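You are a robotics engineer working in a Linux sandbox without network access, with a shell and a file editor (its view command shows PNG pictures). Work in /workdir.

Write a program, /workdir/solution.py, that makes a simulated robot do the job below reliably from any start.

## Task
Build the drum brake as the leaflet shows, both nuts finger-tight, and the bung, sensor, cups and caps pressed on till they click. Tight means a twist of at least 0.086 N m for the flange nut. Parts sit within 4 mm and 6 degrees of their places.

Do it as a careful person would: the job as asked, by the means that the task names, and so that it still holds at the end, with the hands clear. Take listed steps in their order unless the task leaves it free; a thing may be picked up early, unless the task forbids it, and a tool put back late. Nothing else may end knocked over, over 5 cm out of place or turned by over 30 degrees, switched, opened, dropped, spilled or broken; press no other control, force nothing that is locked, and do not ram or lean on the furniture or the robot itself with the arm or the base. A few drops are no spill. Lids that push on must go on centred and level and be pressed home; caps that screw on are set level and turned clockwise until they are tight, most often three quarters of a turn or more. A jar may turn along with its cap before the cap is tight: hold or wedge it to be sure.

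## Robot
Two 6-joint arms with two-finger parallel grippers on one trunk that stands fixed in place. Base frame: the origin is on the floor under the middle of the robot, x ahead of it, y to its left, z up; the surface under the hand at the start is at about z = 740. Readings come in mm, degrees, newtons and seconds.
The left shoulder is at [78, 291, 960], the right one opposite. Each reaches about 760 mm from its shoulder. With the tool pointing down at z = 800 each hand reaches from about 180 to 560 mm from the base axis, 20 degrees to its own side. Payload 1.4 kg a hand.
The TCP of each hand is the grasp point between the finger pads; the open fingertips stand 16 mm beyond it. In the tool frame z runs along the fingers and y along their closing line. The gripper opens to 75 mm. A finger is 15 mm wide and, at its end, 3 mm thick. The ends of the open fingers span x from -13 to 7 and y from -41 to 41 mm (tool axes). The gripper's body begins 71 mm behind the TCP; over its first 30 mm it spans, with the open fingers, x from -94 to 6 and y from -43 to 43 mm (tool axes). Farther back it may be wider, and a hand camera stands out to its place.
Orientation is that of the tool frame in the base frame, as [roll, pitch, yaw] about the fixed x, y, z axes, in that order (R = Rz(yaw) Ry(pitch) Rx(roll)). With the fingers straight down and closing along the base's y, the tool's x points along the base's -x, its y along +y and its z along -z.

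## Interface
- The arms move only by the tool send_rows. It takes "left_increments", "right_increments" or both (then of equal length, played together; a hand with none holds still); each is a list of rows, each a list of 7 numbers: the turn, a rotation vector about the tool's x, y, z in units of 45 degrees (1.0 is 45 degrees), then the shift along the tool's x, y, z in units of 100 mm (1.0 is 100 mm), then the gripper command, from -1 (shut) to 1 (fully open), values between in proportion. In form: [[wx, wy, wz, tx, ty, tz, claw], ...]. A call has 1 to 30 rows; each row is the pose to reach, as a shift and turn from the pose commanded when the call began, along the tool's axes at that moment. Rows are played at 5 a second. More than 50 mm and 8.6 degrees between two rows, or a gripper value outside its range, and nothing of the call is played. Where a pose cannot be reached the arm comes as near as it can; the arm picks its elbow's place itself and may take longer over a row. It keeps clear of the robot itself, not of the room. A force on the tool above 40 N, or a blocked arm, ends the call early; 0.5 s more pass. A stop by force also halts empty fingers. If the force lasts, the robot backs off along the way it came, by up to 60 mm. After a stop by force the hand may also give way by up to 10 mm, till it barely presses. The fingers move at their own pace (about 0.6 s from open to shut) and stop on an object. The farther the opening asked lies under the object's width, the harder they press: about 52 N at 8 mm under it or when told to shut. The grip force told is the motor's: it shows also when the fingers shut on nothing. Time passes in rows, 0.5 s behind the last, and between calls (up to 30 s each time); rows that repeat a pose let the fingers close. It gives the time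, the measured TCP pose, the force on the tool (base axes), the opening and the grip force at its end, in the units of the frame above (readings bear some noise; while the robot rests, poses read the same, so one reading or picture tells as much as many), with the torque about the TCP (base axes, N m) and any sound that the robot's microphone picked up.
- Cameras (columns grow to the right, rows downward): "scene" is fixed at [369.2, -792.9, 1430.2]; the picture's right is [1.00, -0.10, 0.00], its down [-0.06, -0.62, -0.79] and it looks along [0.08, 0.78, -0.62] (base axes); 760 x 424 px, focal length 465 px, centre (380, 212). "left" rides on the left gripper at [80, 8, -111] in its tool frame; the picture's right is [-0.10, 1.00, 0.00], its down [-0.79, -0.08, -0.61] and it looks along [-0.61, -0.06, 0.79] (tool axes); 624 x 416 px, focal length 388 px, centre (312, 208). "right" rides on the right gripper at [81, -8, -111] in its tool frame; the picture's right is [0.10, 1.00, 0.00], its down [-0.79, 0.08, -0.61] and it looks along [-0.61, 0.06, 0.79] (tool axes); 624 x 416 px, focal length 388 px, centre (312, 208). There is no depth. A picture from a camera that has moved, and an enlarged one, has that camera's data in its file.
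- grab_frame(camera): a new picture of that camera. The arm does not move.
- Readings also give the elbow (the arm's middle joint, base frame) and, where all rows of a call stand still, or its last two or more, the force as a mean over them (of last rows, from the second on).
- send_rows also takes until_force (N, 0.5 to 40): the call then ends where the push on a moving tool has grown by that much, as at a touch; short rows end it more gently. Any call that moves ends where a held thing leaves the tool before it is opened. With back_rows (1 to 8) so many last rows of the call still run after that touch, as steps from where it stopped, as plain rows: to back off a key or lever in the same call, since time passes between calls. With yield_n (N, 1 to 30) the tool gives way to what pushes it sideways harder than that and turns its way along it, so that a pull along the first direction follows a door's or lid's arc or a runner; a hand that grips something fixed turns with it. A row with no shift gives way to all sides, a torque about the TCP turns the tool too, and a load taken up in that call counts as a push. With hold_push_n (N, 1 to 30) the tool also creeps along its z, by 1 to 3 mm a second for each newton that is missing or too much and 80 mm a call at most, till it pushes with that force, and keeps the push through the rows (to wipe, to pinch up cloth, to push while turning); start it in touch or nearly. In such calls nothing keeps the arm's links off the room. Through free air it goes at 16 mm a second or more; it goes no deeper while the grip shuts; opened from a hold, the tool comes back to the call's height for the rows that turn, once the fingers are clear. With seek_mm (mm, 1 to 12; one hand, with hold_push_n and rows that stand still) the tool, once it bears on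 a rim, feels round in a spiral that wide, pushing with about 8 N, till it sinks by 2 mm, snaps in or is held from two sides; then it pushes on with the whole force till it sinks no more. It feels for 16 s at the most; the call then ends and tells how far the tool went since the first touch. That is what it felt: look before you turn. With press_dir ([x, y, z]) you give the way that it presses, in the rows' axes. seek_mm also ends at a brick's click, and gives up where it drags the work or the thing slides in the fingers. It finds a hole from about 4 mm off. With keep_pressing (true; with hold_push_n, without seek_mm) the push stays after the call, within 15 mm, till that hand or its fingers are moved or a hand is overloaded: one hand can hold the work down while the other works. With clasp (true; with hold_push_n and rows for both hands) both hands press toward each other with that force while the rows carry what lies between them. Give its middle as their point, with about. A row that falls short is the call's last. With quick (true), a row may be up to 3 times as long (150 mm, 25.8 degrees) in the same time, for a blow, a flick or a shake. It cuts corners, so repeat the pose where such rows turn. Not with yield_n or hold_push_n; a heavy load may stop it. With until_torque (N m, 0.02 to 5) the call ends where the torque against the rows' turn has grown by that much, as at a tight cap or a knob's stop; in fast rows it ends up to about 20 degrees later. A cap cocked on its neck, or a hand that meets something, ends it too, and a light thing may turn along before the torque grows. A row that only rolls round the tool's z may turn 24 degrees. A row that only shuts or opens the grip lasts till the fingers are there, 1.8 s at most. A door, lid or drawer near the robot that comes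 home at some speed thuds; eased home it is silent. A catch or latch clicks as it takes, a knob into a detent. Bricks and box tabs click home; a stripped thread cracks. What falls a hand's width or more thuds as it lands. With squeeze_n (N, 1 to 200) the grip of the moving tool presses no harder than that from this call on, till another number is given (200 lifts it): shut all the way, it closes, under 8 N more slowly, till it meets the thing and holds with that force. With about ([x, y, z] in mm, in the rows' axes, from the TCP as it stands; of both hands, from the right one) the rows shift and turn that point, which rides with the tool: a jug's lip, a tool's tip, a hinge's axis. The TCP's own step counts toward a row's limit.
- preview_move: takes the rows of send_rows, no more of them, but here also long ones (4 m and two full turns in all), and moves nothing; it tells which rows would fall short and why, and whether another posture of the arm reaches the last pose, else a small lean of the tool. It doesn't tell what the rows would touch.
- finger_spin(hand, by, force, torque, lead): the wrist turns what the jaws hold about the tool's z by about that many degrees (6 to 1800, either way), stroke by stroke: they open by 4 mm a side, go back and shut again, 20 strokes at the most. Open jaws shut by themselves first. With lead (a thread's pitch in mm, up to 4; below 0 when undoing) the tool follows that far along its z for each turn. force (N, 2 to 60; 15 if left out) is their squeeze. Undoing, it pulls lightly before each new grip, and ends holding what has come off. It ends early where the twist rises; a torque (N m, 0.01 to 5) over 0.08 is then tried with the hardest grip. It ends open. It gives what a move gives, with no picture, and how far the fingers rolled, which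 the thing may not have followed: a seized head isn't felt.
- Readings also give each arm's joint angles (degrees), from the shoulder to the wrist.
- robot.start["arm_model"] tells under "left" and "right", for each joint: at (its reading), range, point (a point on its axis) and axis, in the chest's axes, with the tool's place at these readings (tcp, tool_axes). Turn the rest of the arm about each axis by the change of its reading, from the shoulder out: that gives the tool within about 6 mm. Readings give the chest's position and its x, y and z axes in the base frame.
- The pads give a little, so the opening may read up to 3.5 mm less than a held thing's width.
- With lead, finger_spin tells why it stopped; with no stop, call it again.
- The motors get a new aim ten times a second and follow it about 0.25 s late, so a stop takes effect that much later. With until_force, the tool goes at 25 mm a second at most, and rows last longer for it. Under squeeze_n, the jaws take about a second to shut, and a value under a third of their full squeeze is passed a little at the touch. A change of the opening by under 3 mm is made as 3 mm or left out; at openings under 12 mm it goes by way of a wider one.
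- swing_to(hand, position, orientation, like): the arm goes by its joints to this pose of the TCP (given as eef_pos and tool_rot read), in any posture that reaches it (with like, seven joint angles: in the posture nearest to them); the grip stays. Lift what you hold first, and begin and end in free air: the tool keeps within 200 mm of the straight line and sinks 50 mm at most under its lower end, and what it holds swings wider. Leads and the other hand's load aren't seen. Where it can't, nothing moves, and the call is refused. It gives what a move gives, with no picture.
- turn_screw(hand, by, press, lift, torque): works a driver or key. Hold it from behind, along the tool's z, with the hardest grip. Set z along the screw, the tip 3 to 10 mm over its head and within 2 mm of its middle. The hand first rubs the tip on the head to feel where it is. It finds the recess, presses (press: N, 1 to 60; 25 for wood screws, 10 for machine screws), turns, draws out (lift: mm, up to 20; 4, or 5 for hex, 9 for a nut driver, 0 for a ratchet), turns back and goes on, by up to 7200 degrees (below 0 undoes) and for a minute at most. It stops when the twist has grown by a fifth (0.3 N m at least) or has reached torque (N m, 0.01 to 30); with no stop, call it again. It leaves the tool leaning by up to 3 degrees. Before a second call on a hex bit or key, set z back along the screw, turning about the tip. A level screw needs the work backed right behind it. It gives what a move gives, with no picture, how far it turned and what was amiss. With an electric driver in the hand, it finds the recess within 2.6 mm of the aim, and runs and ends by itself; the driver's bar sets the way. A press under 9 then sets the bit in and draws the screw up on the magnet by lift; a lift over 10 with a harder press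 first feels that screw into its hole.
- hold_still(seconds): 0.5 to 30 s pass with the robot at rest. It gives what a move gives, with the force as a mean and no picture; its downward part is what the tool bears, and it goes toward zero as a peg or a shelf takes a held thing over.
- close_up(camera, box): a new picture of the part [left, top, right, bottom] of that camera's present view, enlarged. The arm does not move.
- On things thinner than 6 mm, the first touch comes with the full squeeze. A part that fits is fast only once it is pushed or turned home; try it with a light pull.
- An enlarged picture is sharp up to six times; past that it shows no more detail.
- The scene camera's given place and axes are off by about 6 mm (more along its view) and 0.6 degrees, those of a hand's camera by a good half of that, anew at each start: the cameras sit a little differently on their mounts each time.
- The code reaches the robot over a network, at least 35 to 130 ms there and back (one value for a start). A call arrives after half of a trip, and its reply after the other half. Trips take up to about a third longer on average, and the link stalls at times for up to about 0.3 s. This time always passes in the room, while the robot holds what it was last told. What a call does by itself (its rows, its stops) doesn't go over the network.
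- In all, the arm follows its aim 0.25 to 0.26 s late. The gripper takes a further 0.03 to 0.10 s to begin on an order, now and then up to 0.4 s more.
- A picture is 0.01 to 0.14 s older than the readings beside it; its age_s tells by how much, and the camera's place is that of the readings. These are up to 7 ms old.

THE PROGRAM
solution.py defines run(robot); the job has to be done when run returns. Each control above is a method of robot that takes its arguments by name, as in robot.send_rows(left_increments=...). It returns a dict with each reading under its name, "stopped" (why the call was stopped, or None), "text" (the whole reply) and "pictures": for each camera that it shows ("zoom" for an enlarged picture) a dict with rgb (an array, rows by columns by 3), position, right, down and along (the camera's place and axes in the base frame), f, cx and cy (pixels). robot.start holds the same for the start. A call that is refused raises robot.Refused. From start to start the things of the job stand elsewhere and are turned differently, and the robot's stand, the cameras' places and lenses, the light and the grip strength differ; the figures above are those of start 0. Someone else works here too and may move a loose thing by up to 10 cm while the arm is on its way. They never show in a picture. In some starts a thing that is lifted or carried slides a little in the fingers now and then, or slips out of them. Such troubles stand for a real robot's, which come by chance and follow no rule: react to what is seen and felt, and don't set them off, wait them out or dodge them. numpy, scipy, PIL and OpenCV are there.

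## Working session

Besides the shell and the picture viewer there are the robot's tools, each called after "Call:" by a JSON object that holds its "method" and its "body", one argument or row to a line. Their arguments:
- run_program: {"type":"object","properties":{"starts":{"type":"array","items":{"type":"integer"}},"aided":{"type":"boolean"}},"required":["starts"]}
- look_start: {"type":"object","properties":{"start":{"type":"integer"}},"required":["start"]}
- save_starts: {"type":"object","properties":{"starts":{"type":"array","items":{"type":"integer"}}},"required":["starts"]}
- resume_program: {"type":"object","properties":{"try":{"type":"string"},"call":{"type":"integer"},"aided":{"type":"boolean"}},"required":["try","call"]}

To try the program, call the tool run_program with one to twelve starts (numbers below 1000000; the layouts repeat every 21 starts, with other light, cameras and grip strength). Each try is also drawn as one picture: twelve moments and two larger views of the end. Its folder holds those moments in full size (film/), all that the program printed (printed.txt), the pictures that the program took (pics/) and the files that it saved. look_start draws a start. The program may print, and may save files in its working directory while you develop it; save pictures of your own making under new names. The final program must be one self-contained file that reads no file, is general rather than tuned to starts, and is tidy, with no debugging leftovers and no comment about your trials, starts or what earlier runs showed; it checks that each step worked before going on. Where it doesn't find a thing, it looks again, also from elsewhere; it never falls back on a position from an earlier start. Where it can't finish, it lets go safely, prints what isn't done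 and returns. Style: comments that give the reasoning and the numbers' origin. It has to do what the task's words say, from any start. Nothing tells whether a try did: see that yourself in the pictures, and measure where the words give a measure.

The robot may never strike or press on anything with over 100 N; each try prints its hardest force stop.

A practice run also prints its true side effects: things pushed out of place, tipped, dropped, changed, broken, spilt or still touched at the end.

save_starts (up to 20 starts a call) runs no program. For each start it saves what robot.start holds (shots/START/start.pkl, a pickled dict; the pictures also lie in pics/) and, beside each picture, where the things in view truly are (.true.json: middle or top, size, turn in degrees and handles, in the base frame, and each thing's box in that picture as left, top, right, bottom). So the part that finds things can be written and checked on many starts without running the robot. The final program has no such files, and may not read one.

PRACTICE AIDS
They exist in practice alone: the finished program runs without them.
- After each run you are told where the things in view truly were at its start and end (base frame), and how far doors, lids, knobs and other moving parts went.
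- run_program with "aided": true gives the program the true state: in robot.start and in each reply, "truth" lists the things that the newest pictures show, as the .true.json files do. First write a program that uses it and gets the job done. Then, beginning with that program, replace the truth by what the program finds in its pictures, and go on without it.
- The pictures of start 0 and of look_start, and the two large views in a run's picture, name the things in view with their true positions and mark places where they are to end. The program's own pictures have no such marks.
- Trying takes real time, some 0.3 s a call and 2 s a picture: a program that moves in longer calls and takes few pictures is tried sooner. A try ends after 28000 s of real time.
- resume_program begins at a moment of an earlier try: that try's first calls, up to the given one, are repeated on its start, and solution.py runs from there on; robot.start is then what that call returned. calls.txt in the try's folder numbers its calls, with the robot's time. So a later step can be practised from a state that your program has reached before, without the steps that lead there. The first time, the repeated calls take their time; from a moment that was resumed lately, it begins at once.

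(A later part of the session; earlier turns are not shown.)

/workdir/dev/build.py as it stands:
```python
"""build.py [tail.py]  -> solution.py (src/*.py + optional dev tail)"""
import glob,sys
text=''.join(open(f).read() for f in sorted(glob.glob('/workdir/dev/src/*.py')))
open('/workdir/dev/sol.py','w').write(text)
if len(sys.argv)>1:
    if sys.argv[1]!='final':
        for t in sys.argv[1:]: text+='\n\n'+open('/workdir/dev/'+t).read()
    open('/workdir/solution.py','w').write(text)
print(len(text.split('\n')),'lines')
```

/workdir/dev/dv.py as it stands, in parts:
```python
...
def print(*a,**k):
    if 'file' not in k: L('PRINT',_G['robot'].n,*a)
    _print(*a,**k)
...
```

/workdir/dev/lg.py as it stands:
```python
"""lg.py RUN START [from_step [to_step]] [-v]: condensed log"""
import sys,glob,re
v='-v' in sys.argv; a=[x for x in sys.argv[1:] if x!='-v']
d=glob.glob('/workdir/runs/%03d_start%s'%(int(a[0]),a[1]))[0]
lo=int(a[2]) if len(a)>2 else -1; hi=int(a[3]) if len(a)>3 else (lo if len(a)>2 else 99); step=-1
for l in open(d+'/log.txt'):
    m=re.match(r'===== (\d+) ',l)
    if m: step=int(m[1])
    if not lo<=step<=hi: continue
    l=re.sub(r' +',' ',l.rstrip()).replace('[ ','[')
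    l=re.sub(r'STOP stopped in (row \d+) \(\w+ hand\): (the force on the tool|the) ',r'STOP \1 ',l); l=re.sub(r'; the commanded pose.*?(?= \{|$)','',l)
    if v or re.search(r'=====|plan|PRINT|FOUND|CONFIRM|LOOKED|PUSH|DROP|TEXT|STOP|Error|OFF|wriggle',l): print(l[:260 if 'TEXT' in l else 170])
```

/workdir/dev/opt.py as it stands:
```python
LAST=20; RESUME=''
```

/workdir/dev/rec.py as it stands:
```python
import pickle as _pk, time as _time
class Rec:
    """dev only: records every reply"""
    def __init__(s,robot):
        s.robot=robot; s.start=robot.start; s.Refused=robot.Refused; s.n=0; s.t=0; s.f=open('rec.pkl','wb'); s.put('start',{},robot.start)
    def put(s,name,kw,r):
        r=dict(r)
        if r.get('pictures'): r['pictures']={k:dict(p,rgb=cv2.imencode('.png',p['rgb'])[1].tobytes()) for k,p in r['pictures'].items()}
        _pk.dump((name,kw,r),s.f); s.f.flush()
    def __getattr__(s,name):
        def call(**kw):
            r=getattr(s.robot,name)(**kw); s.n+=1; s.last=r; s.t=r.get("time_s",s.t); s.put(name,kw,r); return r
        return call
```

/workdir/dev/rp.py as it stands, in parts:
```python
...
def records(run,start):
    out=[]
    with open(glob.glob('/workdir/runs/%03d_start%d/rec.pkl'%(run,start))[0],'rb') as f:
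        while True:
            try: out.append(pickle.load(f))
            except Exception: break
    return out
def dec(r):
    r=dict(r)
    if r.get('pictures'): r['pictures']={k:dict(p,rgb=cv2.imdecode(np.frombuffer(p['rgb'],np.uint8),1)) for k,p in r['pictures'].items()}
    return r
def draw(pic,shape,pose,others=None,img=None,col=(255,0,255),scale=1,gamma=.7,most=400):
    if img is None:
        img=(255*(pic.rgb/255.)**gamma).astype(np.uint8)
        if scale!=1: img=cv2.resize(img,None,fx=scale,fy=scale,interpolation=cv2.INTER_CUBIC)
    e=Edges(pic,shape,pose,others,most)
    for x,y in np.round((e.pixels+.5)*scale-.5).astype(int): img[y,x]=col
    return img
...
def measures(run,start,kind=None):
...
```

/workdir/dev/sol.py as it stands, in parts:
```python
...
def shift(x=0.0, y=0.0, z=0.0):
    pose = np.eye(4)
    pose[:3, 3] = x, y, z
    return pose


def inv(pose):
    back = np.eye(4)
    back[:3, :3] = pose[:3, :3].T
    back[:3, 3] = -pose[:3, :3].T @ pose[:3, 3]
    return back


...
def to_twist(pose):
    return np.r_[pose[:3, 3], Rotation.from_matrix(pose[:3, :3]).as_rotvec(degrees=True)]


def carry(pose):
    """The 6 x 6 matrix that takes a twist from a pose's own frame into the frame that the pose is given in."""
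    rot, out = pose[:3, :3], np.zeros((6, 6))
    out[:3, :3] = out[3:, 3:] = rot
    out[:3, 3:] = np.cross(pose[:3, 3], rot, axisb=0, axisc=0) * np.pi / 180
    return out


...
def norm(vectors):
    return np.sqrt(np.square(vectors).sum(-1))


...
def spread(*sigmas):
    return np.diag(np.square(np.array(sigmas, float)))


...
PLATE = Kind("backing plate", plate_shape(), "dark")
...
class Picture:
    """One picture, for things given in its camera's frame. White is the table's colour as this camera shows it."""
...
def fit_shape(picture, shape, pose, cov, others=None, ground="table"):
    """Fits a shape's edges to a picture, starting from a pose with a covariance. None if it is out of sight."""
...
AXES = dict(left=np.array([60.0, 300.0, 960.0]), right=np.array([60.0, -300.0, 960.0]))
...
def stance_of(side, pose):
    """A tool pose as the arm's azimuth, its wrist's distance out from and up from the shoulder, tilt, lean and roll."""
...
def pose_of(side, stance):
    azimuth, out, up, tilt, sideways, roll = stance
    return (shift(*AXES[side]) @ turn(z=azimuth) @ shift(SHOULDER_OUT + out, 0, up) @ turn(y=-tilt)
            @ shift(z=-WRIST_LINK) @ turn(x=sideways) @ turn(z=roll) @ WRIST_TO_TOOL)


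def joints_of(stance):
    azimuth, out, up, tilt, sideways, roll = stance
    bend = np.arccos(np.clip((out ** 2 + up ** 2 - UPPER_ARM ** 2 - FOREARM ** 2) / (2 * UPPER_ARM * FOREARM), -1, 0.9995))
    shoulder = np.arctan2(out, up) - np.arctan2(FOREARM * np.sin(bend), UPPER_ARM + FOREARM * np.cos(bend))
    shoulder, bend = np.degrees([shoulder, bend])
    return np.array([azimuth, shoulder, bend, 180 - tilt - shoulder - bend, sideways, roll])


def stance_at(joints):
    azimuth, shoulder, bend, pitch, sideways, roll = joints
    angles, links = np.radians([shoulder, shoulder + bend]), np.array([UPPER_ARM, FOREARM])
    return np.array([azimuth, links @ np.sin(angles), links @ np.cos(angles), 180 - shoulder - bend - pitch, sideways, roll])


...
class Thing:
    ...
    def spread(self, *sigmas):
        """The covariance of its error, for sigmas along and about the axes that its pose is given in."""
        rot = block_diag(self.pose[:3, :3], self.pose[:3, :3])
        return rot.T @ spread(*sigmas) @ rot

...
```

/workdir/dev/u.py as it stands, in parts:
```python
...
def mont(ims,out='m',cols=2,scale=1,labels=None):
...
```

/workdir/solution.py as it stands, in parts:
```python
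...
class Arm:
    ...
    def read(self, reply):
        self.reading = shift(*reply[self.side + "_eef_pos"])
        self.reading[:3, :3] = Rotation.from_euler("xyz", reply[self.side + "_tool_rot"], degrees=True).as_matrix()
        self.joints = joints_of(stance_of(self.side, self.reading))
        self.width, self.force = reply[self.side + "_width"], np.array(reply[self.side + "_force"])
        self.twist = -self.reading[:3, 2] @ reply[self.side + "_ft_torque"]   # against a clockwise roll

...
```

View /workdir/v/a.png

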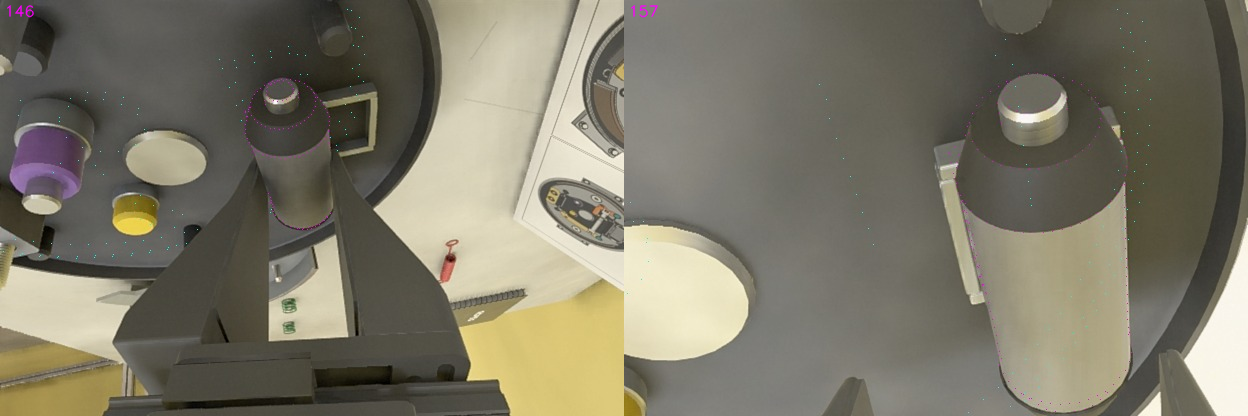

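```bash
cd /workdir/dev; (python3 replay.py 31 3 > /tmp/r3.txt 2>&1 &) ; python3 replay.py 31 1 2>&1 | tail -1; sleep 5; tail -1 /tmp/r3.txt; cat > w1.py <<'EOF'
from rp import *
import sys
run,start=map(int,sys.argv[1:3]); lo,hi=map(int,sys.argv[3:5])
R=records(run,start)
ms=list(measures(run,start,'backing plate'))
P=ms[8]['camera']@ms[8]['pose']
for m in ms:
    if not lo<=m['n']<=hi: continue
    j=m['i']
    while 'left_eef_pos' not in R[j][2]: j-=1
    r=R[j][2]; side=R[m['i']][1]['camera']
    rd=shift(*r[side+'_eef_pos']); rd[:3,:3]=Rotation.from_euler('xyz',r[side+'_tool_rot'],degrees=True).as_matrix()
    pose=m['pose']; 
    C=carry(inv(pose)@inv(m['mount'])@shift(z=-200)); cov=C@spread(3,3,3,3,3,3)@C.T
    f=fit_shape(m['pic'],PLATE.shape,pose,cov,m['around']) if m['q']<0.65 else None
    if f and f.quality>m['q']: pose=f.pose
    tool=P@inv(pose)@inv(m['mount'])
    jr=joints_of(stance_of(side,rd)); jt=joints_of(stance_of(side,tool))
    print(m['n'],side[0],'q%.2f %.2f'%(m['q'],f.quality if f else 0),'joints',jr.round(0),'err',(jt-jr).round(1),'pitch sum %.1f'%(jt-jr)[1:4].sum(),'tool',(tool-rd)[:3,3].round(1),'f',np.array(r[side+'_force']),np.array(r[side+'_ft_torque']))
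EOF
python3 w1.py 31 3 0 170 | sed 's/  */ /g'
```

```text
263 measures
85 measures
3 l q0.73 0.00 joints [-31. 37. 51. 82. 0. 0.] err [ 1.4 1.4 -2.1 3.9 -0.1 -4.9] pitch sum 3.2 tool [-0.6 16.2 -0.4] f [-2.5 1.8 -0.2] [0.04 0.01 0.04]
5 l q0.74 0.00 joints [-29. 57. 25. 89. -0. 51.] err [ 1.4 1.5 -2.3 4.4 0.2 -5. ] pitch sum 3.6 tool [-5. 19.7 -3. ] f [-4.3 2.5 0.1] [-0.01 -0.05 -0.04]
7 l q0.74 0.00 joints [-38. 41. 58. 65. 17. -27.] err [ 1.7 1.2 -1.4 3.6 -0.4 -5.1] pitch sum 3.4 tool [ 2.1 18.2 -3. ] f [ 3.3 -1.1 0.8] [0.01 0.04 0.05]
10 r q0.73 0.00 joints [35. 50. 29. 91. 0. 1.] err [ 0.6 -0.2 0.4 -0.6 1.6 -0.4] pitch sum -0.5 tool [-4.6 8.9 0.5] f [0.3 0.9 1.3] [ 0.02 -0.01 0. ]
12 r q0.73 0.00 joints [ 35. 53. 37. 75. -1. -50.] err [ 0.4 -0.5 0.8 -0.8 1.4 -0.3] pitch sum -0.5 tool [-4.3 6.7 1.8] f [-1.2 -1.4 -0.1] [ 0.01 0.02 -0.01]
14 r q0.74 0.00 joints [ 44. 62. 21. 85. -19. 31.] err [ 0.5 0.3 -0.6 0.2 1.7 -0.5] pitch sum -0.1 tool [-5.3 7.7 -1.9] f [-1. -0.3 0.6] [0.04 0.01 0.01]
16 r q0.65 0.00 joints [41. 42. 51. 87. -2. 0.] err [ 0.7 -0.2 0.2 -0.6 1.6 -0.5] pitch sum -0.6 tool [-5.4 9. -0.1] f [ 0.2 0.7 -1.1] [-0.01 0. 0.02]
20 r q0.54 0.56 joints [15. 30. 76. 90. -2. 1.] err [ 0.5 0.4 -0.7 1. 3.3 -2.1] pitch sum 0.7 tool [-4.1 13.1 1.9] f [2.2 0.1 0.2] [ 0.03 -0.01 -0.02]
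24 r q0.00 0.00 joints [-17. 33. 72. 91. -2. 1.] err [ 0.6 0.1 -0.6 -0.2 1.8 -0.5] pitch sum -0.8 tool [6.1 7.5 0.7] f [-1. 0.8 0.3] [ 0. -0.01 -0.03]
28 r q0.66 0.00 joints [10. 37. 60. 88. -2. 1.] err [ 0.4 -0. -0.4 -0.3 1.9 -0.4] pitch sum -0.7 tool [1.5 8.9 1.1] f [-2.6 -0.2 0.7] [0. 0.03 0. ]
32 r q0.66 0.00 joints [ 8. 52. 34. 94. -2. 1.] err [ 0.6 -0.2 0. -0.4 1.8 -0.5] pitch sum -0.6 tool [ 0.4 10.6 1. ] f [-3.5 -0.3 -0.3] [0.03 0. 0. ]
36 r q0.62 0.61 joints [ 7. 59. 21. 90. -2. 1.] err [ 0.7 -0.7 1.1 -1. 1.8 -0.6] pitch sum -0.6 tool [-0.2 11.4 0.9] f [-4.2 -0.8 -0.7] [-0.01 -0.06 -0.01]
41 l q0.66 0.00 joints [-38. 41. 52. 87. -0. 5.] err [ 1.6 1. -1.4 3.2 0. -5. ] pitch sum 2.9 tool [ 2.2 16.8 1.2] f [-2.7 2.6 -0.5] [0.01 0. 0.03]
45 l q0.66 0.00 joints [-7. 26. 81. 85. -0. 5.] err [ 1.5 1.5 -2.1 3.4 -0.1 -4.9] pitch sum 2.8 tool [-2.8 11.4 4.3] f [ 0.8 -0.4 0.1] [ 0.01 0.03 -0.01]
49 l q0.00 0.00 joints [23. 34. 68. 90. 0. 5.] err [ 1.4 1.5 -2.4 3.6 -0.1 -4.9] pitch sum 2.8 tool [-8.7 9. 4.2] f [-1.6 -0.1 0.1] [-0.01 -0.03 0.01]
53 l q0.69 0.00 joints [-5. 43. 51. 93. -0. 5.] err [ 1.4 1.8 -3. 4.2 -0.5 -4.8] pitch sum 3.0 tool [-5.2 11.9 3.8] f [-2.7 0. -0.1] [-0.01 0.02 0.03]
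57 l q0.71 0.00 joints [-5. 49. 39. 89. 0. 5.] err [ 1.1 2.1 -3.6 4.7 -0.4 -4.6] pitch sum 3.2 tool [-6.8 10.8 1.7] f [-5.1 0.4 -0.1] [ 0. -0.02 -0.03]
61 l q0.70 0.00 joints [-4. 55. 29. 83. 0. 5.] err [ 1. 2.1 -3.5 4.8 -0.4 -4.6] pitch sum 3.4 tool [-9.4 11.7 -2. ] f [-4.5 1.1 -0.9] [-0.01 0.03 0.03]
75 l q0.71 0.00 joints [-28. 56. 40. 69. 0. 2.] err [ 1.3 1.6 -2.5 4.4 -0.1 -4.8] pitch sum 3.4 tool [-1.9 18. -2.3] f [-0.2 0.1 0.3] [0.04 0.02 0.01]
77 l q0.80 0.00 joints [-28. 56. 44. 66. 0. 2.] err [ 1.6 1.8 -2.8 4.6 -0. -4.9] pitch sum 3.6 tool [-1. 20.5 -2.9] f [ 3.3 -1.4 2.6] [ 0.01 0.03 -0.03]
79 l q0.78 0.00 joints [-29. 57. 44. 65. 1. 2.] err [ 1.5 1.8 -3. 4.9 0. -4.9] pitch sum 3.7 tool [-1. 20. -2.3] f [-3.8 2.5 -0.3] [0. 0.01 0.02]
82 l q0.81 0.00 joints [-28. 58. 44. 64. 1. 3.] err [ 1.4 1.8 -3.2 5. 0.1 -4.8] pitch sum 3.6 tool [-1.4 18.6 -1.2] f [-3.1 1.9 4.1] [ 0.02 -0.01 -0.03]
85 l q0.79 0.00 joints [-28. 58. 44. 64. 1. 3.] err [ 1.3 1.8 -3.2 5. 0. -4.8] pitch sum 3.6 tool [-1.6 18.4 -1.8] f [-4.6 2.9 -1. ] [-0.14 -0.1 0.01]
88 l q0.77 0.00 joints [-28. 56. 38. 72. 0. 3.] err [ 1.3 2.1 -3.4 5. 0.1 -4.8] pitch sum 3.8 tool [-2. 18.8 -3.4] f [-0.3 -0.2 -2.3] [-0.02 -0.03 0. ]
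98 l q0.75 0.00 joints [-33. 56. 44. 60. 0. 7.] err [ 1.5 1.7 -2.7 4.7 -0.2 -4.9] pitch sum 3.6 tool [-0.2 19.7 -4.1] f [0.7 0.1 0.9] [ 0.02 0.05 -0.01]
100 l q0.73 0.00 joints [-33. 57. 45. 58. 0. 7.] err [ 1.5 1.6 -2.6 4.7 -0.1 -5. ] pitch sum 3.7 tool [ 0.1 20.8 -4.4] f [-2.3 1.7 0.1] [0.03 0.01 0.01]
102 l q0.76 0.00 joints [-33. 58. 46. 56. 0. 7.] err [ 1.5 1.5 -2.7 4.7 -0.1 -5. ] pitch sum 3.6 tool [ 0.3 20.3 -3.1] f [ 0.8 -1.1 6.9] [ 0.06 0. -0.01]
106 l q0.70 0.00 joints [-33. 58. 46. 56. 0. 7.] err [ 1.5 1.6 -2.7 4.7 -0. -5. ] pitch sum 3.6 tool [ 0.1 20.1 -3.5] f [-4.5 2.2 2.5] [0.02 0.02 0. ]
109 l q0.76 0.00 joints [-33. 56. 41. 63. 0. 7.] err [ 1.5 1.9 -2.8 4.7 -0.1 -5. ] pitch sum 3.8 tool [-0.1 20.8 -5.6] f [ 1.7 -0.5 -1.9] [-0.01 -0.04 -0.04]
119 l q0.72 0.00 joints [-38. 55. 41. 80. -0. -48.] err [ 1.5 2. -3.2 4.8 -0.3 -5. ] pitch sum 3.6 tool [ 2.8 15.8 -1. ] f [-1.8 1.1 -0.5] [-0.02 -0.04 0.03]
121 l q0.60 0.62 joints [-39. 55. 44. 78. -0. -47.] err [ 1.8 1.5 -2.2 4. -0.3 -5.1] pitch sum 3.4 tool [ 3.7 18. -2. ] f [ 2. -1.7 -0.9] [0.02 0.03 0.01]
123 l q0.62 0.63 joints [-39. 56. 43. 77. 0. -47.] err [ 1.6 1. -1.4 3.6 -0.3 -5.1] pitch sum 3.2 tool [ 2.7 17.2 -1.1] f [0.3 0. 4.3] [-0.03 0.01 0.03]
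126 l q0.64 0.64 joints [-39. 55. 42. 79. 0. -47.] err [ 1.6 1.5 -2.1 4. -0.1 -5. ] pitch sum 3.4 tool [ 2.8 17. -2. ] f [ 1.3 -1.2 -1.2] [ 0.02 -0.03 0.02]
128 l q0.61 0.62 joints [-39. 56. 44. 77. 0. -47.] err [ 1.6 1.3 -1.9 3.9 -0.1 -5.1] pitch sum 3.3 tool [ 3. 17.1 -1.5] f [-0.3 0. -0.8] [ 0.02 -0.01 -0.03]
131 l q0.61 0.62 joints [-39. 58. 48. 70. 0. -47.] err [ 1.5 1.6 -2.6 4.5 0.2 -4.8] pitch sum 3.5 tool [ 3.3 16.7 -0.7] f [ 2.2 -2.5 5. ] [ 0. 0.09 -0.03]
133 l q0.64 0.62 joints [-39. 58. 48. 71. 0. -47.] err [ 1.5 1.5 -2.3 4.2 0. -4.9] pitch sum 3.4 tool [ 3.2 16.8 -1.1] f [-3.7 2.8 -2. ] [ 0.01 -0.01 -0.03]
136 l q0.60 0.60 joints [-39. 55. 42. 79. 0. -47.] err [ 1.6 1.6 -2.2 4.2 0. -4.8] pitch sum 3.5 tool [ 2.8 17.6 -1.8] f [ 3.7 -2.9 0. ] [ 0.02 0.07 -0.02]
146 l q0.17 0.34 joints [-25. 68. 21. 66. -16. -60.] err [ 2. 4.5 -8. 11.1 3.3 -3.7] pitch sum 7.6 tool [ -7.1 38. -13.1] f [-5. 2.8 5.3] [ 0.03 -0.03 0.02]
148 l q0.71 0.00 joints [-25. 70. 21. 66. -16. -60.] err [ 1.4 1.4 -2.1 4.9 -0.4 -4.8] pitch sum 4.2 tool [-4.2 18.6 -6.8] f [-4.2 3.4 3. ] [0.06 0.08 0.01]
150 l q0.68 0.00 joints [-25. 72. 18. 65. -16. -60.] err [ 1.4 0.5 -0.4 4.2 -0.4 -4.7] pitch sum 4.4 tool [-6.3 19.3 -8. ] f [-5.3 3.4 -0.5] [ 0. 0. -0.01]
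153 l q0.67 0.00 joints [-25. 73. 17. 65. -16. -60.] err [ 1.2 -0.1 1. 3.5 -0.3 -4.7] pitch sum 4.5 tool [-8.2 18.1 -8.5] f [ 3.6 -2.4 1.5] [0.06 0.11 0. ]
154 l q0.67 0.00 joints [-25. 73. 17. 65. -16. -60.] err [ 1.2 -0.5 1.8 3. -0.3 -4.7] pitch sum 4.3 tool [-8.3 18.1 -8.5] f [ 3.6 -2.4 1.5] [0.06 0.11 0. ]
157 l q0.04 0.29 joints [-25. 70. 12. 72. -16. -60.] err [ 1.4 1.3 -0.7 7.7 0.1 -5.9] pitch sum 8.2 tool [-18. 26.5 -17.5] f [-3.3 1.2 -0.6] [-0.03 -0.05 -0.01]
159 l q0.58 0.58 joints [-18. 59. 23. 71. -18. -3.] err [ 1.2 1.1 -0.8 3.4 -0.2 -4.9] pitch sum 3.6 tool [-5.1 17.2 -9.7] f [ 3.3 -1.4 -0.3] [0.06 0.02 0. ]
161 l q0.64 0.53 joints [-35. 59. 23. 71. 18. 13.] err [ 1.2 2.3 -3.7 5.1 0. -4.8] pitch sum 3.7 tool [-1.7 20.1 -6.4] f [-4.2 2.6 -0.8] [-0.03 -0.02 0. ]
163 l q0.65 0.00 joints [-26. 48. 45. 64. 0. 5.] err [ 1.3 1.8 -2.8 4.7 0.3 -4.7] pitch sum 3.7 tool [-1.9 19.4 -5.1] f [ 3.3 -1.6 0. ] [ 0. -0.02 0.02]
```

```bash
cd /workdir/dev; cat > w2.py <<'EOF'
from rp import *
import sys
def cam(d):
    c=shift(*d['position']); c[:3,:3]=Rotation.from_matrix(np.c_[d['right'],d['down'],d['along']]).as_matrix(); return c
def rd(r,side):
    p=shift(*r[side+'_eef_pos']); p[:3,:3]=Rotation.from_euler('xyz',r[side+'_tool_rot'],degrees=True).as_matrix(); return p
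for start in map(int,sys.argv[2:]):
    R=records(int(sys.argv[1]),start); M={s:inv(rd(R[0][2],s))@cam(R[0][2]['pictures'][s]) for s in AXES}
    out=[]
    for i,(n,k,r) in enumerate(R[1:],1):
        if n=='send_rows': last=r
        elif r.get('pictures') and 'last' in dir():
            s=k['camera']; d=next(iter(r['pictures'].values()))
            t=to_twist(inv(rd(last,s))@cam(d)@inv(M[s])); out.append((norm(t[:3]),i,t,joints_of(stance_of(s,rd(last,s)))[2]))
    a=np.array([o[0] for o in out]); print(start,len(a),np.percentile(a,[50,75,90,97]),[(o[1],round(o[0],1),round(o[3])) for o in sorted(out,key=lambda o:-o[0])[:12]])
print({k:(v if k!='rgb' else '') for k,v in d.items()}); print([k for k in r]); print(r['text'])
EOF
python3 w2.py 31 3 1 4 10 17 | sed 's/np.float64//g'
```

```text
3 82 [0.56 0.84 1.01 1.3 ] [(146, (2.7), 21), (140, (1.5), 129), (161, (1.3), 23), (131, (1.3), 48), (148, (1.3), 21), (133, (1.2), 48), (14, (1.2), 21), (136, (1.1), 42), (117, (1.0), 115), (7, (1.0), 58), (150, (1.0), 18), (119, (1.0), 41)]
1 192 [0.52 0.82 1.01 1.27] [(153, (1.4), 34), (470, (1.4), 12), (163, (1.4), 26), (318, (1.3), 65), (405, (1.3), 57), (443, (1.3), 44), (160, (1.3), 32), (230, (1.3), 46), (136, (1.2), 80), (157, (1.2), 34), (226, (1.1), 43), (327, (1.1), 71)]
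4 309 [0.77 1.06 1.29 1.45] [(603, (5.0), 6), (591, (2.5), 6), (612, (2.0), 2), (869, (2.0), 38), (833, (1.9), 71), (243, (1.7), 61), (809, (1.6), 24), (136, (1.5), 42), (825, (1.5), 18), (565, (1.5), 38), (655, (1.4), 17), (666, (1.4), 3)]
10 272 [0.57 0.74 0.95 1.24] [(157, (2.2), 40), (363, (1.5), 46), (669, (1.4), 74), (637, (1.4), 35), (722, (1.4), 86), (462, (1.4), 16), (58, (1.3), 40), (59, (1.3), 40), (614, (1.2), 29), (679, (1.2), 32), (224, (1.2), 42), (519, (1.2), 44)]
17 270 [0.86 1.13 1.41 1.66] [(59, (2.6), 41), (738, (2.4), 27), (799, (2.3), 15), (665, (2.2), 45), (38, (1.9), 18), (37, (1.9), 18), (230, (1.8), 42), (651, (1.8), 42), (852, (1.7), 43), (611, (1.6), 21), (123, (1.6), 43), (64, (1.6), 37)]
{'position': array([483.5, -90.3, 914.8]), 'right': array([-0.62,  0.79, -0.03]), 'down': array([0.25, 0.23, 0.94]), 'along': array([ 0.74,  0.57, -0.34]), 'f': 971.2, 'cx': 292.3, 'cy': 520.0, 'age_s': 0.051, 'rgb': ''}
['stopped', 'text', 'time_s', 'left_eef_pos', 'left_tool_rot', 'left_force', 'left_mean force', 'left_ft_torque', 'left_width', 'left_grasp_force', 'left_joint angles', 'left_elbow', 'right_eef_pos', 'right_tool_rot', 'right_force', 'right_mean force', 'right_ft_torque', 'right_width', 'right_grasp_force', 'right_joint angles', 'right_elbow', "right joints allow a turn about the tool's z of", 'chest position', 'chest axes', 'pictures']
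time_s: 1446.4
left_eef_pos: [282.7, 380.0, 931.0]
left_tool_rot: [-179.8, -1.6, -163.1]
left_force: [0.4, 0.9, 0.3]
left_mean force: [0.3, 0.15, 0.08]
left_ft_torque: [0.0, -0.01, 0.0]
left_width: 22.0
left_grasp_force: 0.0
left_joint angles: [-19.4, 4.5, 0.0, 111.4, 65.7, 89.9, -2.5]
left_elbow: [98.9, 313.9, 1222.9]
right_eef_pos: [305.2, -368.2, 925.1]
right_tool_rot: [178.0, 3.4, 165.3]
right_force: [0.7, -0.9, -0.2]
right_mean force: [0.84, -0.61, 0.17]
right_ft_torque: [0.02, -0.05, 0.02]
right_width: 22.0
right_grasp_force: 0.0
right_joint angles: [-16.6, 4.1, 0.0, 112.5, 60.1, 87.9, -1.9]
right_elbow: [97.0, -310.9, 1223.0]
right joints allow a turn about the tool's z of: [120.0, -120.0]
chest position: [-0.1, -0.0, 960.0]
chest axes: [[1.0, 0.0, 0.0], [0.0, 1.0, 0.0], [0.0, 0.0, 1.0]]
```

```bash
cd /workdir/dev; cat > w3.py <<'EOF'
from rp import *
import sys
run,start=map(int,sys.argv[1:3]); ns=list(map(int,sys.argv[3:]))
R=records(run,start)
ms=list(measures(run,start,'backing plate'))
P=ms[8]['camera']@ms[8]['pose']; ims=[]
for m in ms:
    if m['n'] not in ns: continue
    j=m['i']
    while 'left_eef_pos' not in R[j][2]: j-=1
    r=R[j][2]; side=R[m['i']][1]['camera']
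    rd=shift(*r[side+'_eef_pos']); rd[:3,:3]=Rotation.from_euler('xyz',r[side+'_tool_rot'],degrees=True).as_matrix()
    j0=joints_of(stance_of(side,m['camera']@inv(m['mount']))); fits=[]
    for k in range(5):
        for d in (-6,-3,3,6):
            pose=inv(pose_of(side,stance_at(j0+np.eye(6)[k]*d*(1 if k>2 else .4)))@m['mount'])@P
            C=carry(inv(pose)@inv(m['mount'])@shift(z=-100)); cov=C@spread(3,3,3,1.5,1.5,1.5)@C.T
            f=fit_shape(m['pic'],PLATE.shape,pose,cov,m['around'])
            if f: fits.append((f.quality,k,d,f))
    fits.sort(key=lambda x:-x[0]); f=fits[0][3]
    tool=P@inv(f.pose)@inv(m['mount'])
    print(m['n'],[(round(a,2),b,c) for a,b,c,_ in fits[:4]],'vs belief',joints_of(stance_of(side,tool))-j0,to_twist(inv(m['camera']@inv(m['mount']))@tool),(tool-m['camera']@inv(m['mount']))[:3,3],'age',next(iter(R[m['i']][2]['pictures'].values()))['age_s'])
    print(np.array(R[j][1][side+'_increments'])[-4:]*[45,45,45,100,100,100,1],R[j][2]['time_s']-R[j-1][2].get('time_s',R[j-2][2].get('time_s',0)),len(R[j][1][side+'_increments']))
    ims.append(draw(m['pic'],PLATE.shape,f.pose,m['around']))
u.mont(ims,'a',2,1,list(map(str,ns)))
EOF
python3 w3.py 31 3 146 157 | sed 's/np.float64//g'
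```

```text
146 [((0.69), 1, 6), ((0.68), 2, 6), ((0.5), 1, 3), ((0.49), 2, 3)] vs belief [-0.16  0.81  2.54  1.36 -0.09 -0.18] [ 13.28 -21.9   14.91   4.18   1.83  -1.01] [-17.25   5.59 -23.44] age 0.043
[[  -5.23    1.32  -11.84 -136.94  265.17   84.6    -1.  ]
 [  -5.23    1.32  -11.84 -140.63  286.58   92.02   -1.  ]
 [  -5.23    1.32  -11.84 -140.63  286.58   92.02   -1.  ]
 [  -5.23    1.32  -11.84 -130.67  284.46  116.95   -1.  ]] 4.900000000000034 20
157 [((0.42), 2, 6), ((0.41), 1, 3), ((0.38), 3, 6), ((0.33), 2, 3)] vs belief [ 0.26 -3.1   8.68 -2.86 -1.17 -2.14] [  9.42 -15.34   7.64   2.75   0.06   1.13] [-12.57   5.27 -14.02] age 0.018
[[  0.03   0.02  -0.01  -5.58   2.44 -13.14   0.23]
 [  0.05   0.03  -0.02 -11.17   4.87 -26.29   0.23]
 [  0.08   0.05  -0.03 -16.75   7.31 -39.43   0.23]] 1.2000000000000455 3
```

```bash
cd /workdir/dev; sed -n '144,147p;155,158p' /workdir/runs/031_start3/calls.txt | cut -c1-200; python3 - <<'EOF'
from rp import *
R=records(31,3)
open('/workdir/solution.py','w').write("import cv2,numpy as np\n"+open('rec.py').read()+"""
def run(robot):
    robot=Rec(robot)
    robot.send_rows(**%r)
    for i in range(7):
        r=robot.close_up(**%r); d=next(iter(r['pictures'].values())); print(r.get('time_s'),d['position'],d['age_s'])
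    print(robot.hold_still(seconds=1)['left_eef_pos'])
    r=robot.close_up(**%r)
"""%(R[156][1],R[157][1],R[157][1]))
print(R[156][2]['left_eef_pos'],R[157][2].keys())
EOF
```

```text
144 261.2 s close_up
145 266.1 s send_rows
146 266.1 s grab_frame
147 267.9 s send_rows
155 275.4 s send_rows
156 276.6 s send_rows
157 276.7 s close_up
158 280.7 s send_rows
[605.5, 37.1, 854.8] dict_keys(['stopped', 'text', '2.40 times; it has an f, cx and cy of its own', 'pictures'])
```

Call:
{"method": "resume_program", "body": {
  "try": "031_start3",
  "call": 155
}}

```text
start 3: the program ran to its end; ended at 279 s after 10 calls; force stops 1, the hardest at 40 N; side effects: none; picture: runs/032_start3/film.png
truly, at the start (base frame, mm): wheel cylinder middle [344.0, 241.0, 757.0], turned -102.0 degrees; anchor block middle [333.0, 346.0, 749.0], turned -57.0 degrees; anchor cover plate middle [456.0, 365.0, 754.0], turned -88.0 degrees; leading brake shoe middle [555.0, 181.0, 756.0], turned -124.0 degrees; green hold-down spring middle [545.0, -263.0, 747.0], turned -109.0 degrees; trailing brake shoe middle [506.0, -134.0, 756.0], turned -77.0 degrees; green hold-down spring middle [531.0, -357.0, 747.0], turned -101.0 degrees; handbrake lever middle [605.0, 371.0, 760.0], turned 2.0 degrees; adjuster pawl middle [571.0, 372.0, 760.0], turned 2.0 degrees; adjuster strut middle [508.0, 367.0, 757.0], turned -88.0 degrees; red return spring middle [725.0, -254.0, 746.0], turned -84.0 degrees; blue return spring middle [660.0, -261.0, 746.0], turned -123.0 degrees; spring cup middle [391.0, -289.0, 744.0], turned -114.0 degrees; teal pivot cap middle [318.0, -113.0, 745.0], turned -88.0 degrees; flange nut middle [338.0, -10.0, 746.0], turned -100.0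 degrees; spring cup middle [435.0, -294.0, 744.0], turned -60.0 degrees
truly, at the end (base frame, mm): wheel cylinder middle [607.0, 40.0, 785.0], turned -90.0 degrees; anchor block middle [457.0, 40.0, 777.0], turned -90.0 degrees; anchor cover plate middle [456.0, 365.0, 754.0], turned -88.0 degrees; leading brake shoe middle [555.0, 181.0, 756.0], turned -124.0 degrees; green hold-down spring middle [545.0, -263.0, 747.0], turned -109.0 degrees; trailing brake shoe middle [506.0, -134.0, 756.0], turned -77.0 degrees; green hold-down spring middle [531.0, -357.0, 747.0], turned -101.0 degrees; handbrake lever middle [605.0, 371.0, 760.0], turned 2.0 degrees; adjuster pawl middle [571.0, 372.0, 760.0], turned 2.0 degrees; adjuster strut middle [508.0, 367.0, 757.0], turned -88.0 degrees; red return spring middle [725.0, -254.0, 746.0], turned -84.0 degrees; blue return spring middle [660.0, -261.0, 746.0], turned -123.0 degrees; spring cup middle [391.0, -289.0, 744.0], turned -114.0 degrees; teal pivot cap middle [318.0, -113.0, 745.0], turned -88.0 degrees; flange nut middle [338.0, -10.0, 746.0], turned -100.0 degrees; spring cup middle [435.0, -294.0, 744.0], turned -60.0 degrees
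None [585.6 156.6 917.8] 0.018
None [585.6 156.6 917.9] 0.019
None [584.7 156.8 915.6] 0.033
None [583.8 157.6 914.1] 0.036
None [582.9 157.8 911.6] 0.027
None [582.7 157.9 911.3] 0.04
None [582.8 157.9 911.4] 0.021
[600.9, 39.0, 847.1]
```

```bash
cd /workdir/dev; sed -n '156,170p' /workdir/runs/032_start3/calls.txt | tr '\n' ';'; cat > w4.py <<'EOF'
from rp import *
R=records(32,3)
ms=list(measures(31,3,'backing plate')); P=ms[8]['camera']@ms[8]['pose']; m=[m for m in ms if m['n']==157][0]
pose=m['pose']; ims=[]
for n,k,r in R[::-1]:
    if n!='close_up': continue
    d=next(iter(dec(r)['pictures'].values())); pic=Picture(d,m['white'])
    best=None
    for dz in (0,-8,-16,8):
        p=inv(shift(.8*dz,-.35*dz,dz)@P@inv(pose))@P
        C=carry(inv(p)@inv(m['mount'])@shift(z=-100)); f=fit_shape(pic,PLATE.shape,p,C@spread(4,4,4,1,1,1)@C.T,m['around'])
        if f and (not best or f.quality>best.quality): best=f
    pose=best.pose; c=P@inv(pose)
    print('q%.2f'%best.quality,c[:3,3],c[:3,3]-d['position'],(c@inv(m['mount']))[:3,3]); ims.append(draw(pic,PLATE.shape,pose,m['around']))
u.mont(ims[::-1][:6],'a',3,.66)
EOF
python3 w4.py
```

```text
156 276.6 s send_rows;157 276.7 s close_up;158 276.8 s close_up;159 276.9 s close_up;160 276.9 s close_up;161 277.0 s close_up;162 277.1 s close_up;163 277.2 s close_up;164 278.8 s hold_still;165 278.8 s close_up;q0.50 [585.71 174.7  907.18] [ 2.81 16.9  -4.32] [587.91  60.33 836.08]
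q0.51 [585.11 175.39 906.85] [ 2.31 17.49 -4.55] [587.95  60.89 835.98]
q0.52 [585.54 175.61 906.75] [ 2.84 17.71 -4.55] [588.03  61.   836.05]
q0.51 [586.77 174.34 906.83] [ 3.87 16.54 -4.77] [588.    59.92 835.79]
q0.50 [585.31 175.51 906.55] [ 1.51 17.91 -7.55] [587.85  61.04 835.63]
q0.51 [585.2  175.46 906.62] [ 0.5  18.66 -8.98] [587.79  61.03 835.62]
q0.51 [584.88 175.6  906.13] [ -0.72  19.   -11.77] [587.38  61.18 835.12]
q0.46 [584.41 176.1  903.  ] [ -1.19  19.5  -14.8 ] [586.07  61.76 831.83]
```

View /workdir/v/a.png

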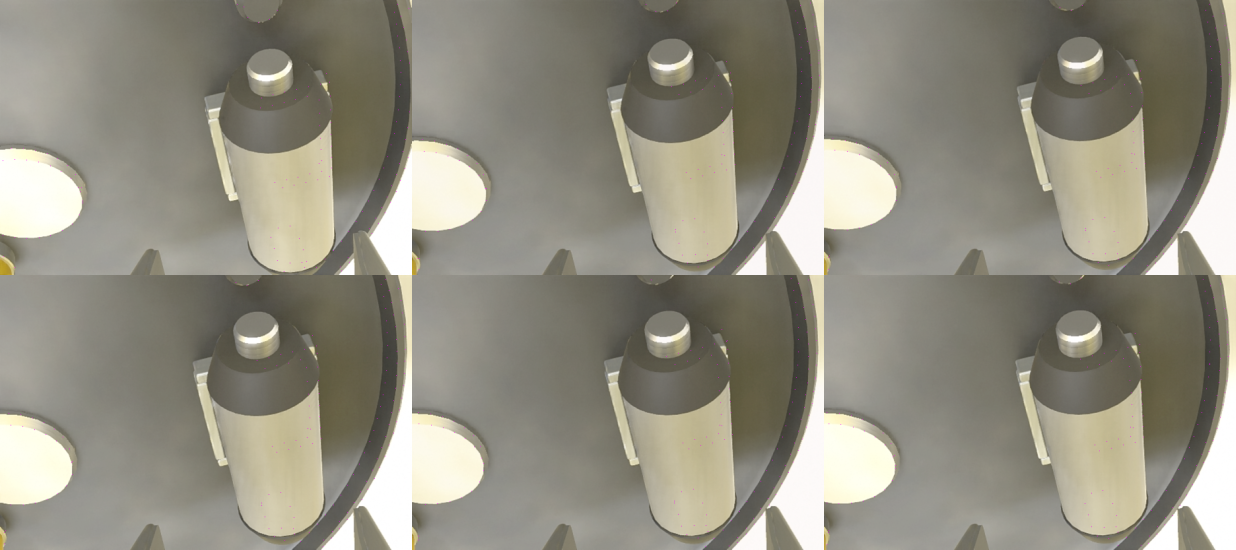

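```bash
cd /workdir/dev; python3 lg.py 31 1 -1 -1 | grep FOUND | cut -c1-70 | tr '\n' ';'; echo; python3 lg.py 31 1 12 12 -v | cut -c1-150 | head -40; grep -n "STOP" /workdir/runs/031_start4/log.txt | grep -v until_torque | cut -c1-200
```

```text
FOUND hold-down spring [562.4 -250.2 746.2] 0 0 score 0.86;FOUND spring cup [444.9 -271.5 744.5] 0 0 score 0.85;FOUND pivot cap [469.4 -212.0 745.0] 0 0 score 0.90;FOUND flange nut [335.2 -39.8 745.9] 50 0 score 0.89;FOUND hold-down spring [616.7 -242.8 746.2] -0 0 score 0.88;FOUND bung [379.3 347.9 748.0] 0 0 score 0.88;FOUND pivot cap [400.4 -211.4 745.0] 0 0 score 0.84;FOUND wheel cylinder [394.1 243.4 757.0] 2 0 score 0.73;FOUND flange nut [342.4 107.9 745.9] 29 0 score 0.83;FOUND blue spring [690.5 -275.3 745.8] 172 0 score 0.71;FOUND red spring [759.8 -267.0 745.8] 3 0 score 0.80;FOUND trailing shoe [516.1 -84.8 756.5] -12 0 score 0.71;FOUND pawl [650.7 408.3 760.5] 89 0 score 0.72;FOUND cover plate [534.6 409.3 754.5] -0 0 score 0.78;FOUND spring cup [683.6 -422.6 744.5] 0 0 score 0.67;FOUND leading shoe [504.8 174.6 756.5] 24 0 score 0.73;FOUND anchor block [464.9 388.4 749.0] 153 0 score 0.73;FOUND sensor [331.2 10.9 757.0] 0 0 score 0.68;FOUND strut [583.3 403.5 762.5] -1 0 score 0.56;FOUND tray [614.8 404.9 746.5] 179 0 score 0.57;FOUND handbrake lever [685.4 406.4 760.5] 88 0 score 0.61;
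===== 12 spring cup
plan spring cup [683.6 -422.6 740.0] 0 0 right cost 4.9 lean 44 w21 in 0 out 0 (array([43.9, -3.1, -3.3]), array([44.0, -0.0, -0.0])) (41.2, 41.2) REL
516 travel l by [-239.5 246.0 70.9] miss [0.5 -1.5 -1.5] 1.3 f[1.5 0.2 0.6] w32.8
517 travel r by [368.8 -42.2 -128.1] miss [0.2 -0.9 7.1] 0.8 f[-2.3 0.7 1.4] w40.7
 see spring cup q0.36
PRINT 518 spring cup: it isn't where it was seen
519 travel r by [-79.9 10.8 83.4] miss [0.6 2.4 0.1] 0.6 f[3.3 0.7 0.3] w40.7
 see backing pl q0.00
FOUND spring cup [661.5 -283.8 744.5] 0 0 score 0.48
523 travel r by [12.8 150.5 -34.6] miss [0.7 -0.3 1.1] 0.4 f[-1.5 -1.1 -1.0] w40.7
 see backing pl q0.00
 see spring cup q0.14
 OFF [124.2 -253.4 -60.5 0.0 -0.1 0.1]
525 travel r by [1.7 -68.5 -2.4] miss [2.0 0.0 3.2] 0.8 f[-0.5 0.3 -0.1] w40.7
 see backing pl q0.00
 see spring cup q0.11
 OFF [124.2 -253.4 -60.5 0.0 -0.1 0.1]
CONFIRM spring cup False [661.5 -283.8 744.5] 0 0
527 travel r by [-68.5 -74.1 39.2] miss [1.3 1.2 -0.7] 0.6 f[-2.9 -0.2 -1.8] w40.7
 see backing pl q0.00
FOUND spring cup [675.7 -490.8 744.5] 0 0 score 0.53
531 travel r by [80.9 -42.6 -46.6] miss [0.8 -1.0 2.8] 0.2 f[-5.0 0.9 0.5] w40.7
 see backing pl q0.00
 see spring cup q0.72 moved [0.9 10.5 -1.0 1.3 40.8 0.4]
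 OFF [136.6 -451.3 -60.6 1.6 40.7 -0.6]
533 travel r by [-16.0 -56.3 -5.4] miss [1.8 1.0 3.6] 0.6 f[-3.7 1.5 0.6] w40.7
 see backing pl q0.00
 see spring cup q0.65 moved [5.5 -1.1 -4.4 -0.0 -2.6 0.7]
 OFF [142.5 -452.7 -64.1 1.4 38.0 -1.0]
CONFIRM spring cup True [685.8 -482.9 740.2] 2 38
LOOKED for spring cup True calls 16 cpu 3
plan spring cup [683.0 -482.8 736.6] 2 38 NONE None
===== False []
PRINT 534 Stopped: the spring cup couldn't be fitted.
535 travel r by [-310.3 120.4 77.3] miss [2.4 -2.4 -1.3] 0.7 f[1.6 -1.0 0.6] w40.7
PRINT 535 Not fitted: spring cup, pawl, handbrake lever, strut, red spring, blue spring, pivot cap, pivot cap.
#### end call 535 t 875.1 cpu 128 rss 283
246:179  glide l by [  2.3  -0.6 -15.0] miss [ 1.1  0.2 10.8] 0.3 f[ 0.7 -0.3 -1.7] w6.8 STOP stopped in row 4 (left hand): the force on the tool changed by as much as was asked; the commanded pose no
748:551  glide r by [ -2.8   0.3 -16.1] miss [ 1.4 -0.6 12.5] 0.1 f[-0.7 -0.5  0.8] w15.4 STOP stopped in row 4 (right hand): the force on the tool changed by as much as was asked; the commanded pose 
822:599  glide r by [  5.7   7.2 -12.8] miss [-8.3 -5.9 10.5] 2.1 f[-3.7 -2.4  3.1] w15.7 STOP stopped in row 3 (right hand): the force on the tool changed by as much as was asked; the commanded pose 
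827:602  wriggle r by [  5.5   5.5 -14.9] miss [-11.6  -7.5  12.5] 2.0 f[ 2.2  0.1 -1.4] w15.7 STOP stopped in row 5 (right hand): the force on the tool passed its limit at 46 N (the readings are from
840:609  send r [545.2 -36.5 844.3] r64 tw-0.02 f[-3.3 -6.0 28.1] w15.9 STOP out of reach TEXT right hand out of reach, approached as far as the arm can: row 2 (row 2: the arm can't take that pose fro
841:610  send r [532.0 -42.5 835.6] r64 tw0.03 f[-3.5 -3.8  6.7] w15.7 STOP out of reach TEXT right hand out of reach, approached as far as the arm can: row 1 (row 1: the arm can't take that pose from
842:611  send r [529.4 -43.6 833.6] r64 tw-0.01 f[-3.0 -4.8  1.8] w15.7 STOP out of reach TEXT right hand out of reach, approached as far as the arm can: row 2 (row 2: the arm can't take that pose fro
877:634  glide r by [ -2.3  -1.6 -12.4] miss [ 3.7  3.3 13.0] 0.8 f[ 1.2  0.8 -0.1] w15.4 STOP stopped in row 3 (right hand): the force on the tool changed by as much as was asked; the commanded pose 
903:653  glide r by [ -3.7  -3.5 -12.5] miss [15.9 11.7 15.8] 5.2 f[-4.3 -2.5  0.5] w15.4 STOP stopped in row 3 (right hand): the force on the tool changed by as much as was asked; the commanded pose 
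952:683  glide r by [  1.4   0.8 -16.0] miss [-0.9 -0.4 12.6] 0.1 f[-0.7 -0.6  1.3] w20.8 STOP stopped in row 4 (right hand): the force on the tool changed by as much as was asked; the commanded pose 
1053:752  glide l by [ -0.4   0.6 -15.3] miss [ 0.2 -0.5 13.1] 0.4 f[-1.5  1.0 -0.6] w4.6 STOP stopped in row 3 (left hand): the force on the tool changed by as much as was asked; the commanded pose n
1119:795  glide l by [ -0.3  -0.1 -16.2] miss [ 0.2 -1.4 12.1] 0.5 f[-0.2 -0.9  1.1] w4.3 STOP stopped in row 4 (left hand): the force on the tool changed by as much as was asked; the commanded pose n
1245:866  glide r by [ -0.4  -0.7 -15.5] miss [-0.0  0.8 14.3] 0.1 f[1.9 1.7 1.6] w62.9 STOP stopped in row 3 (right hand): the force on the tool changed by as much as was asked; the commanded pose no
1315:908  glide r by [  0.4  -0.5 -15.7] miss [ 3.2  0.6 12.5] 1.3 f[0.0 0.1 0.9] w44.8 STOP stopped in row 3 (right hand): the force on the tool changed by as much as was asked; the commanded pose no
```

```bash
cd /workdir/dev; ls; wc -l src/*; cat mk.sh; cat ed.py; ls /workdir/runs | tail -20; df -h /workdir | tail -1; nproc; free -g
```

```text
ba0.py
build.py
c6.py
chk.py
d1.py
d2.py
d3.py
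d4.py
d5.py
d6.py
d7.py
d8.py
d9.py
dv.py
e1.py
e2.py
e3.py
e4.py
e5.py
e6.py
ed.py
f1.py
f2.py
fitdev.py
geo.py
j1.py
j2.py
j3.py
j4.py
j5.py
k1.py
k2.py
k3.py
k4.py
k5.py
l1.py
lg.py
m_fix.py
m_shoe.py
m_shoe2.py
m_small.py
m_spr.py
m_tray.py
mk.sh
opt.py
ov.py
p1.py
p2.py
p3.py
p4.py
p5.py
plt.py
pm.py
rec.py
replay.py
rj.py
rk.py
rm.py
rp.py
s1.py
sol.py
src
src_bak30
t.py
t1.py
u.py
w1.py
w2.py
w3.py
w4.py
x1.py
x2.py
x3.py
xlib.py
   222 src/10_geo.py
   222 src/20_parts.py
   273 src/30_vision.py
   331 src/40_arm.py
   229 src/50_scene.py
   141 src/55_find.py
   227 src/60_plan.py
   361 src/70_job.py
  2006 total
#!/bin/bash
# mk.sh LAST [RESUME_FILE]
cd /workdir/dev; echo "LAST=$1; RESUME='$2'" > opt.py; python3 build.py rec.py opt.py dv.py $3; python3 -m pyflakes ../solution.py 2>/dev/null | head
def sub(f,a,b,n=1):
    s=open(f).read(); assert s.count(a)>=1,(f,a)
    assert n!=1 or s.count(a)==1,(f,a,s.count(a))
    open(f,'w').write(s.replace(a,b))
def span(f,a,b,new):
    s=open(f).read(); i=s.index(a); j=s.index(b,i) if b else len(s); open(f,'w').write(s[:i]+new+s[j:])
G,K,V,A,S,P,J=['/workdir/dev/src/'+x+'.py' for x in('10_geo','20_parts','30_vision','40_arm','50_scene','60_plan','70_job')]
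029_start1
030_start0
030_start10
030_start11
030_start12
030_start2
030_start3
030_start4
030_start5
030_start6
030_start7
030_start8
030_start9
031_start1
031_start10
031_start17
031_start2
031_start3
031_start4
032_start3
/dev/vda        252G  8.2G   73G  11% /
2
               total        used        free      shared  buff/cache   available
Mem:               3           0           3           0           0           3
Swap:              0           0           0
```

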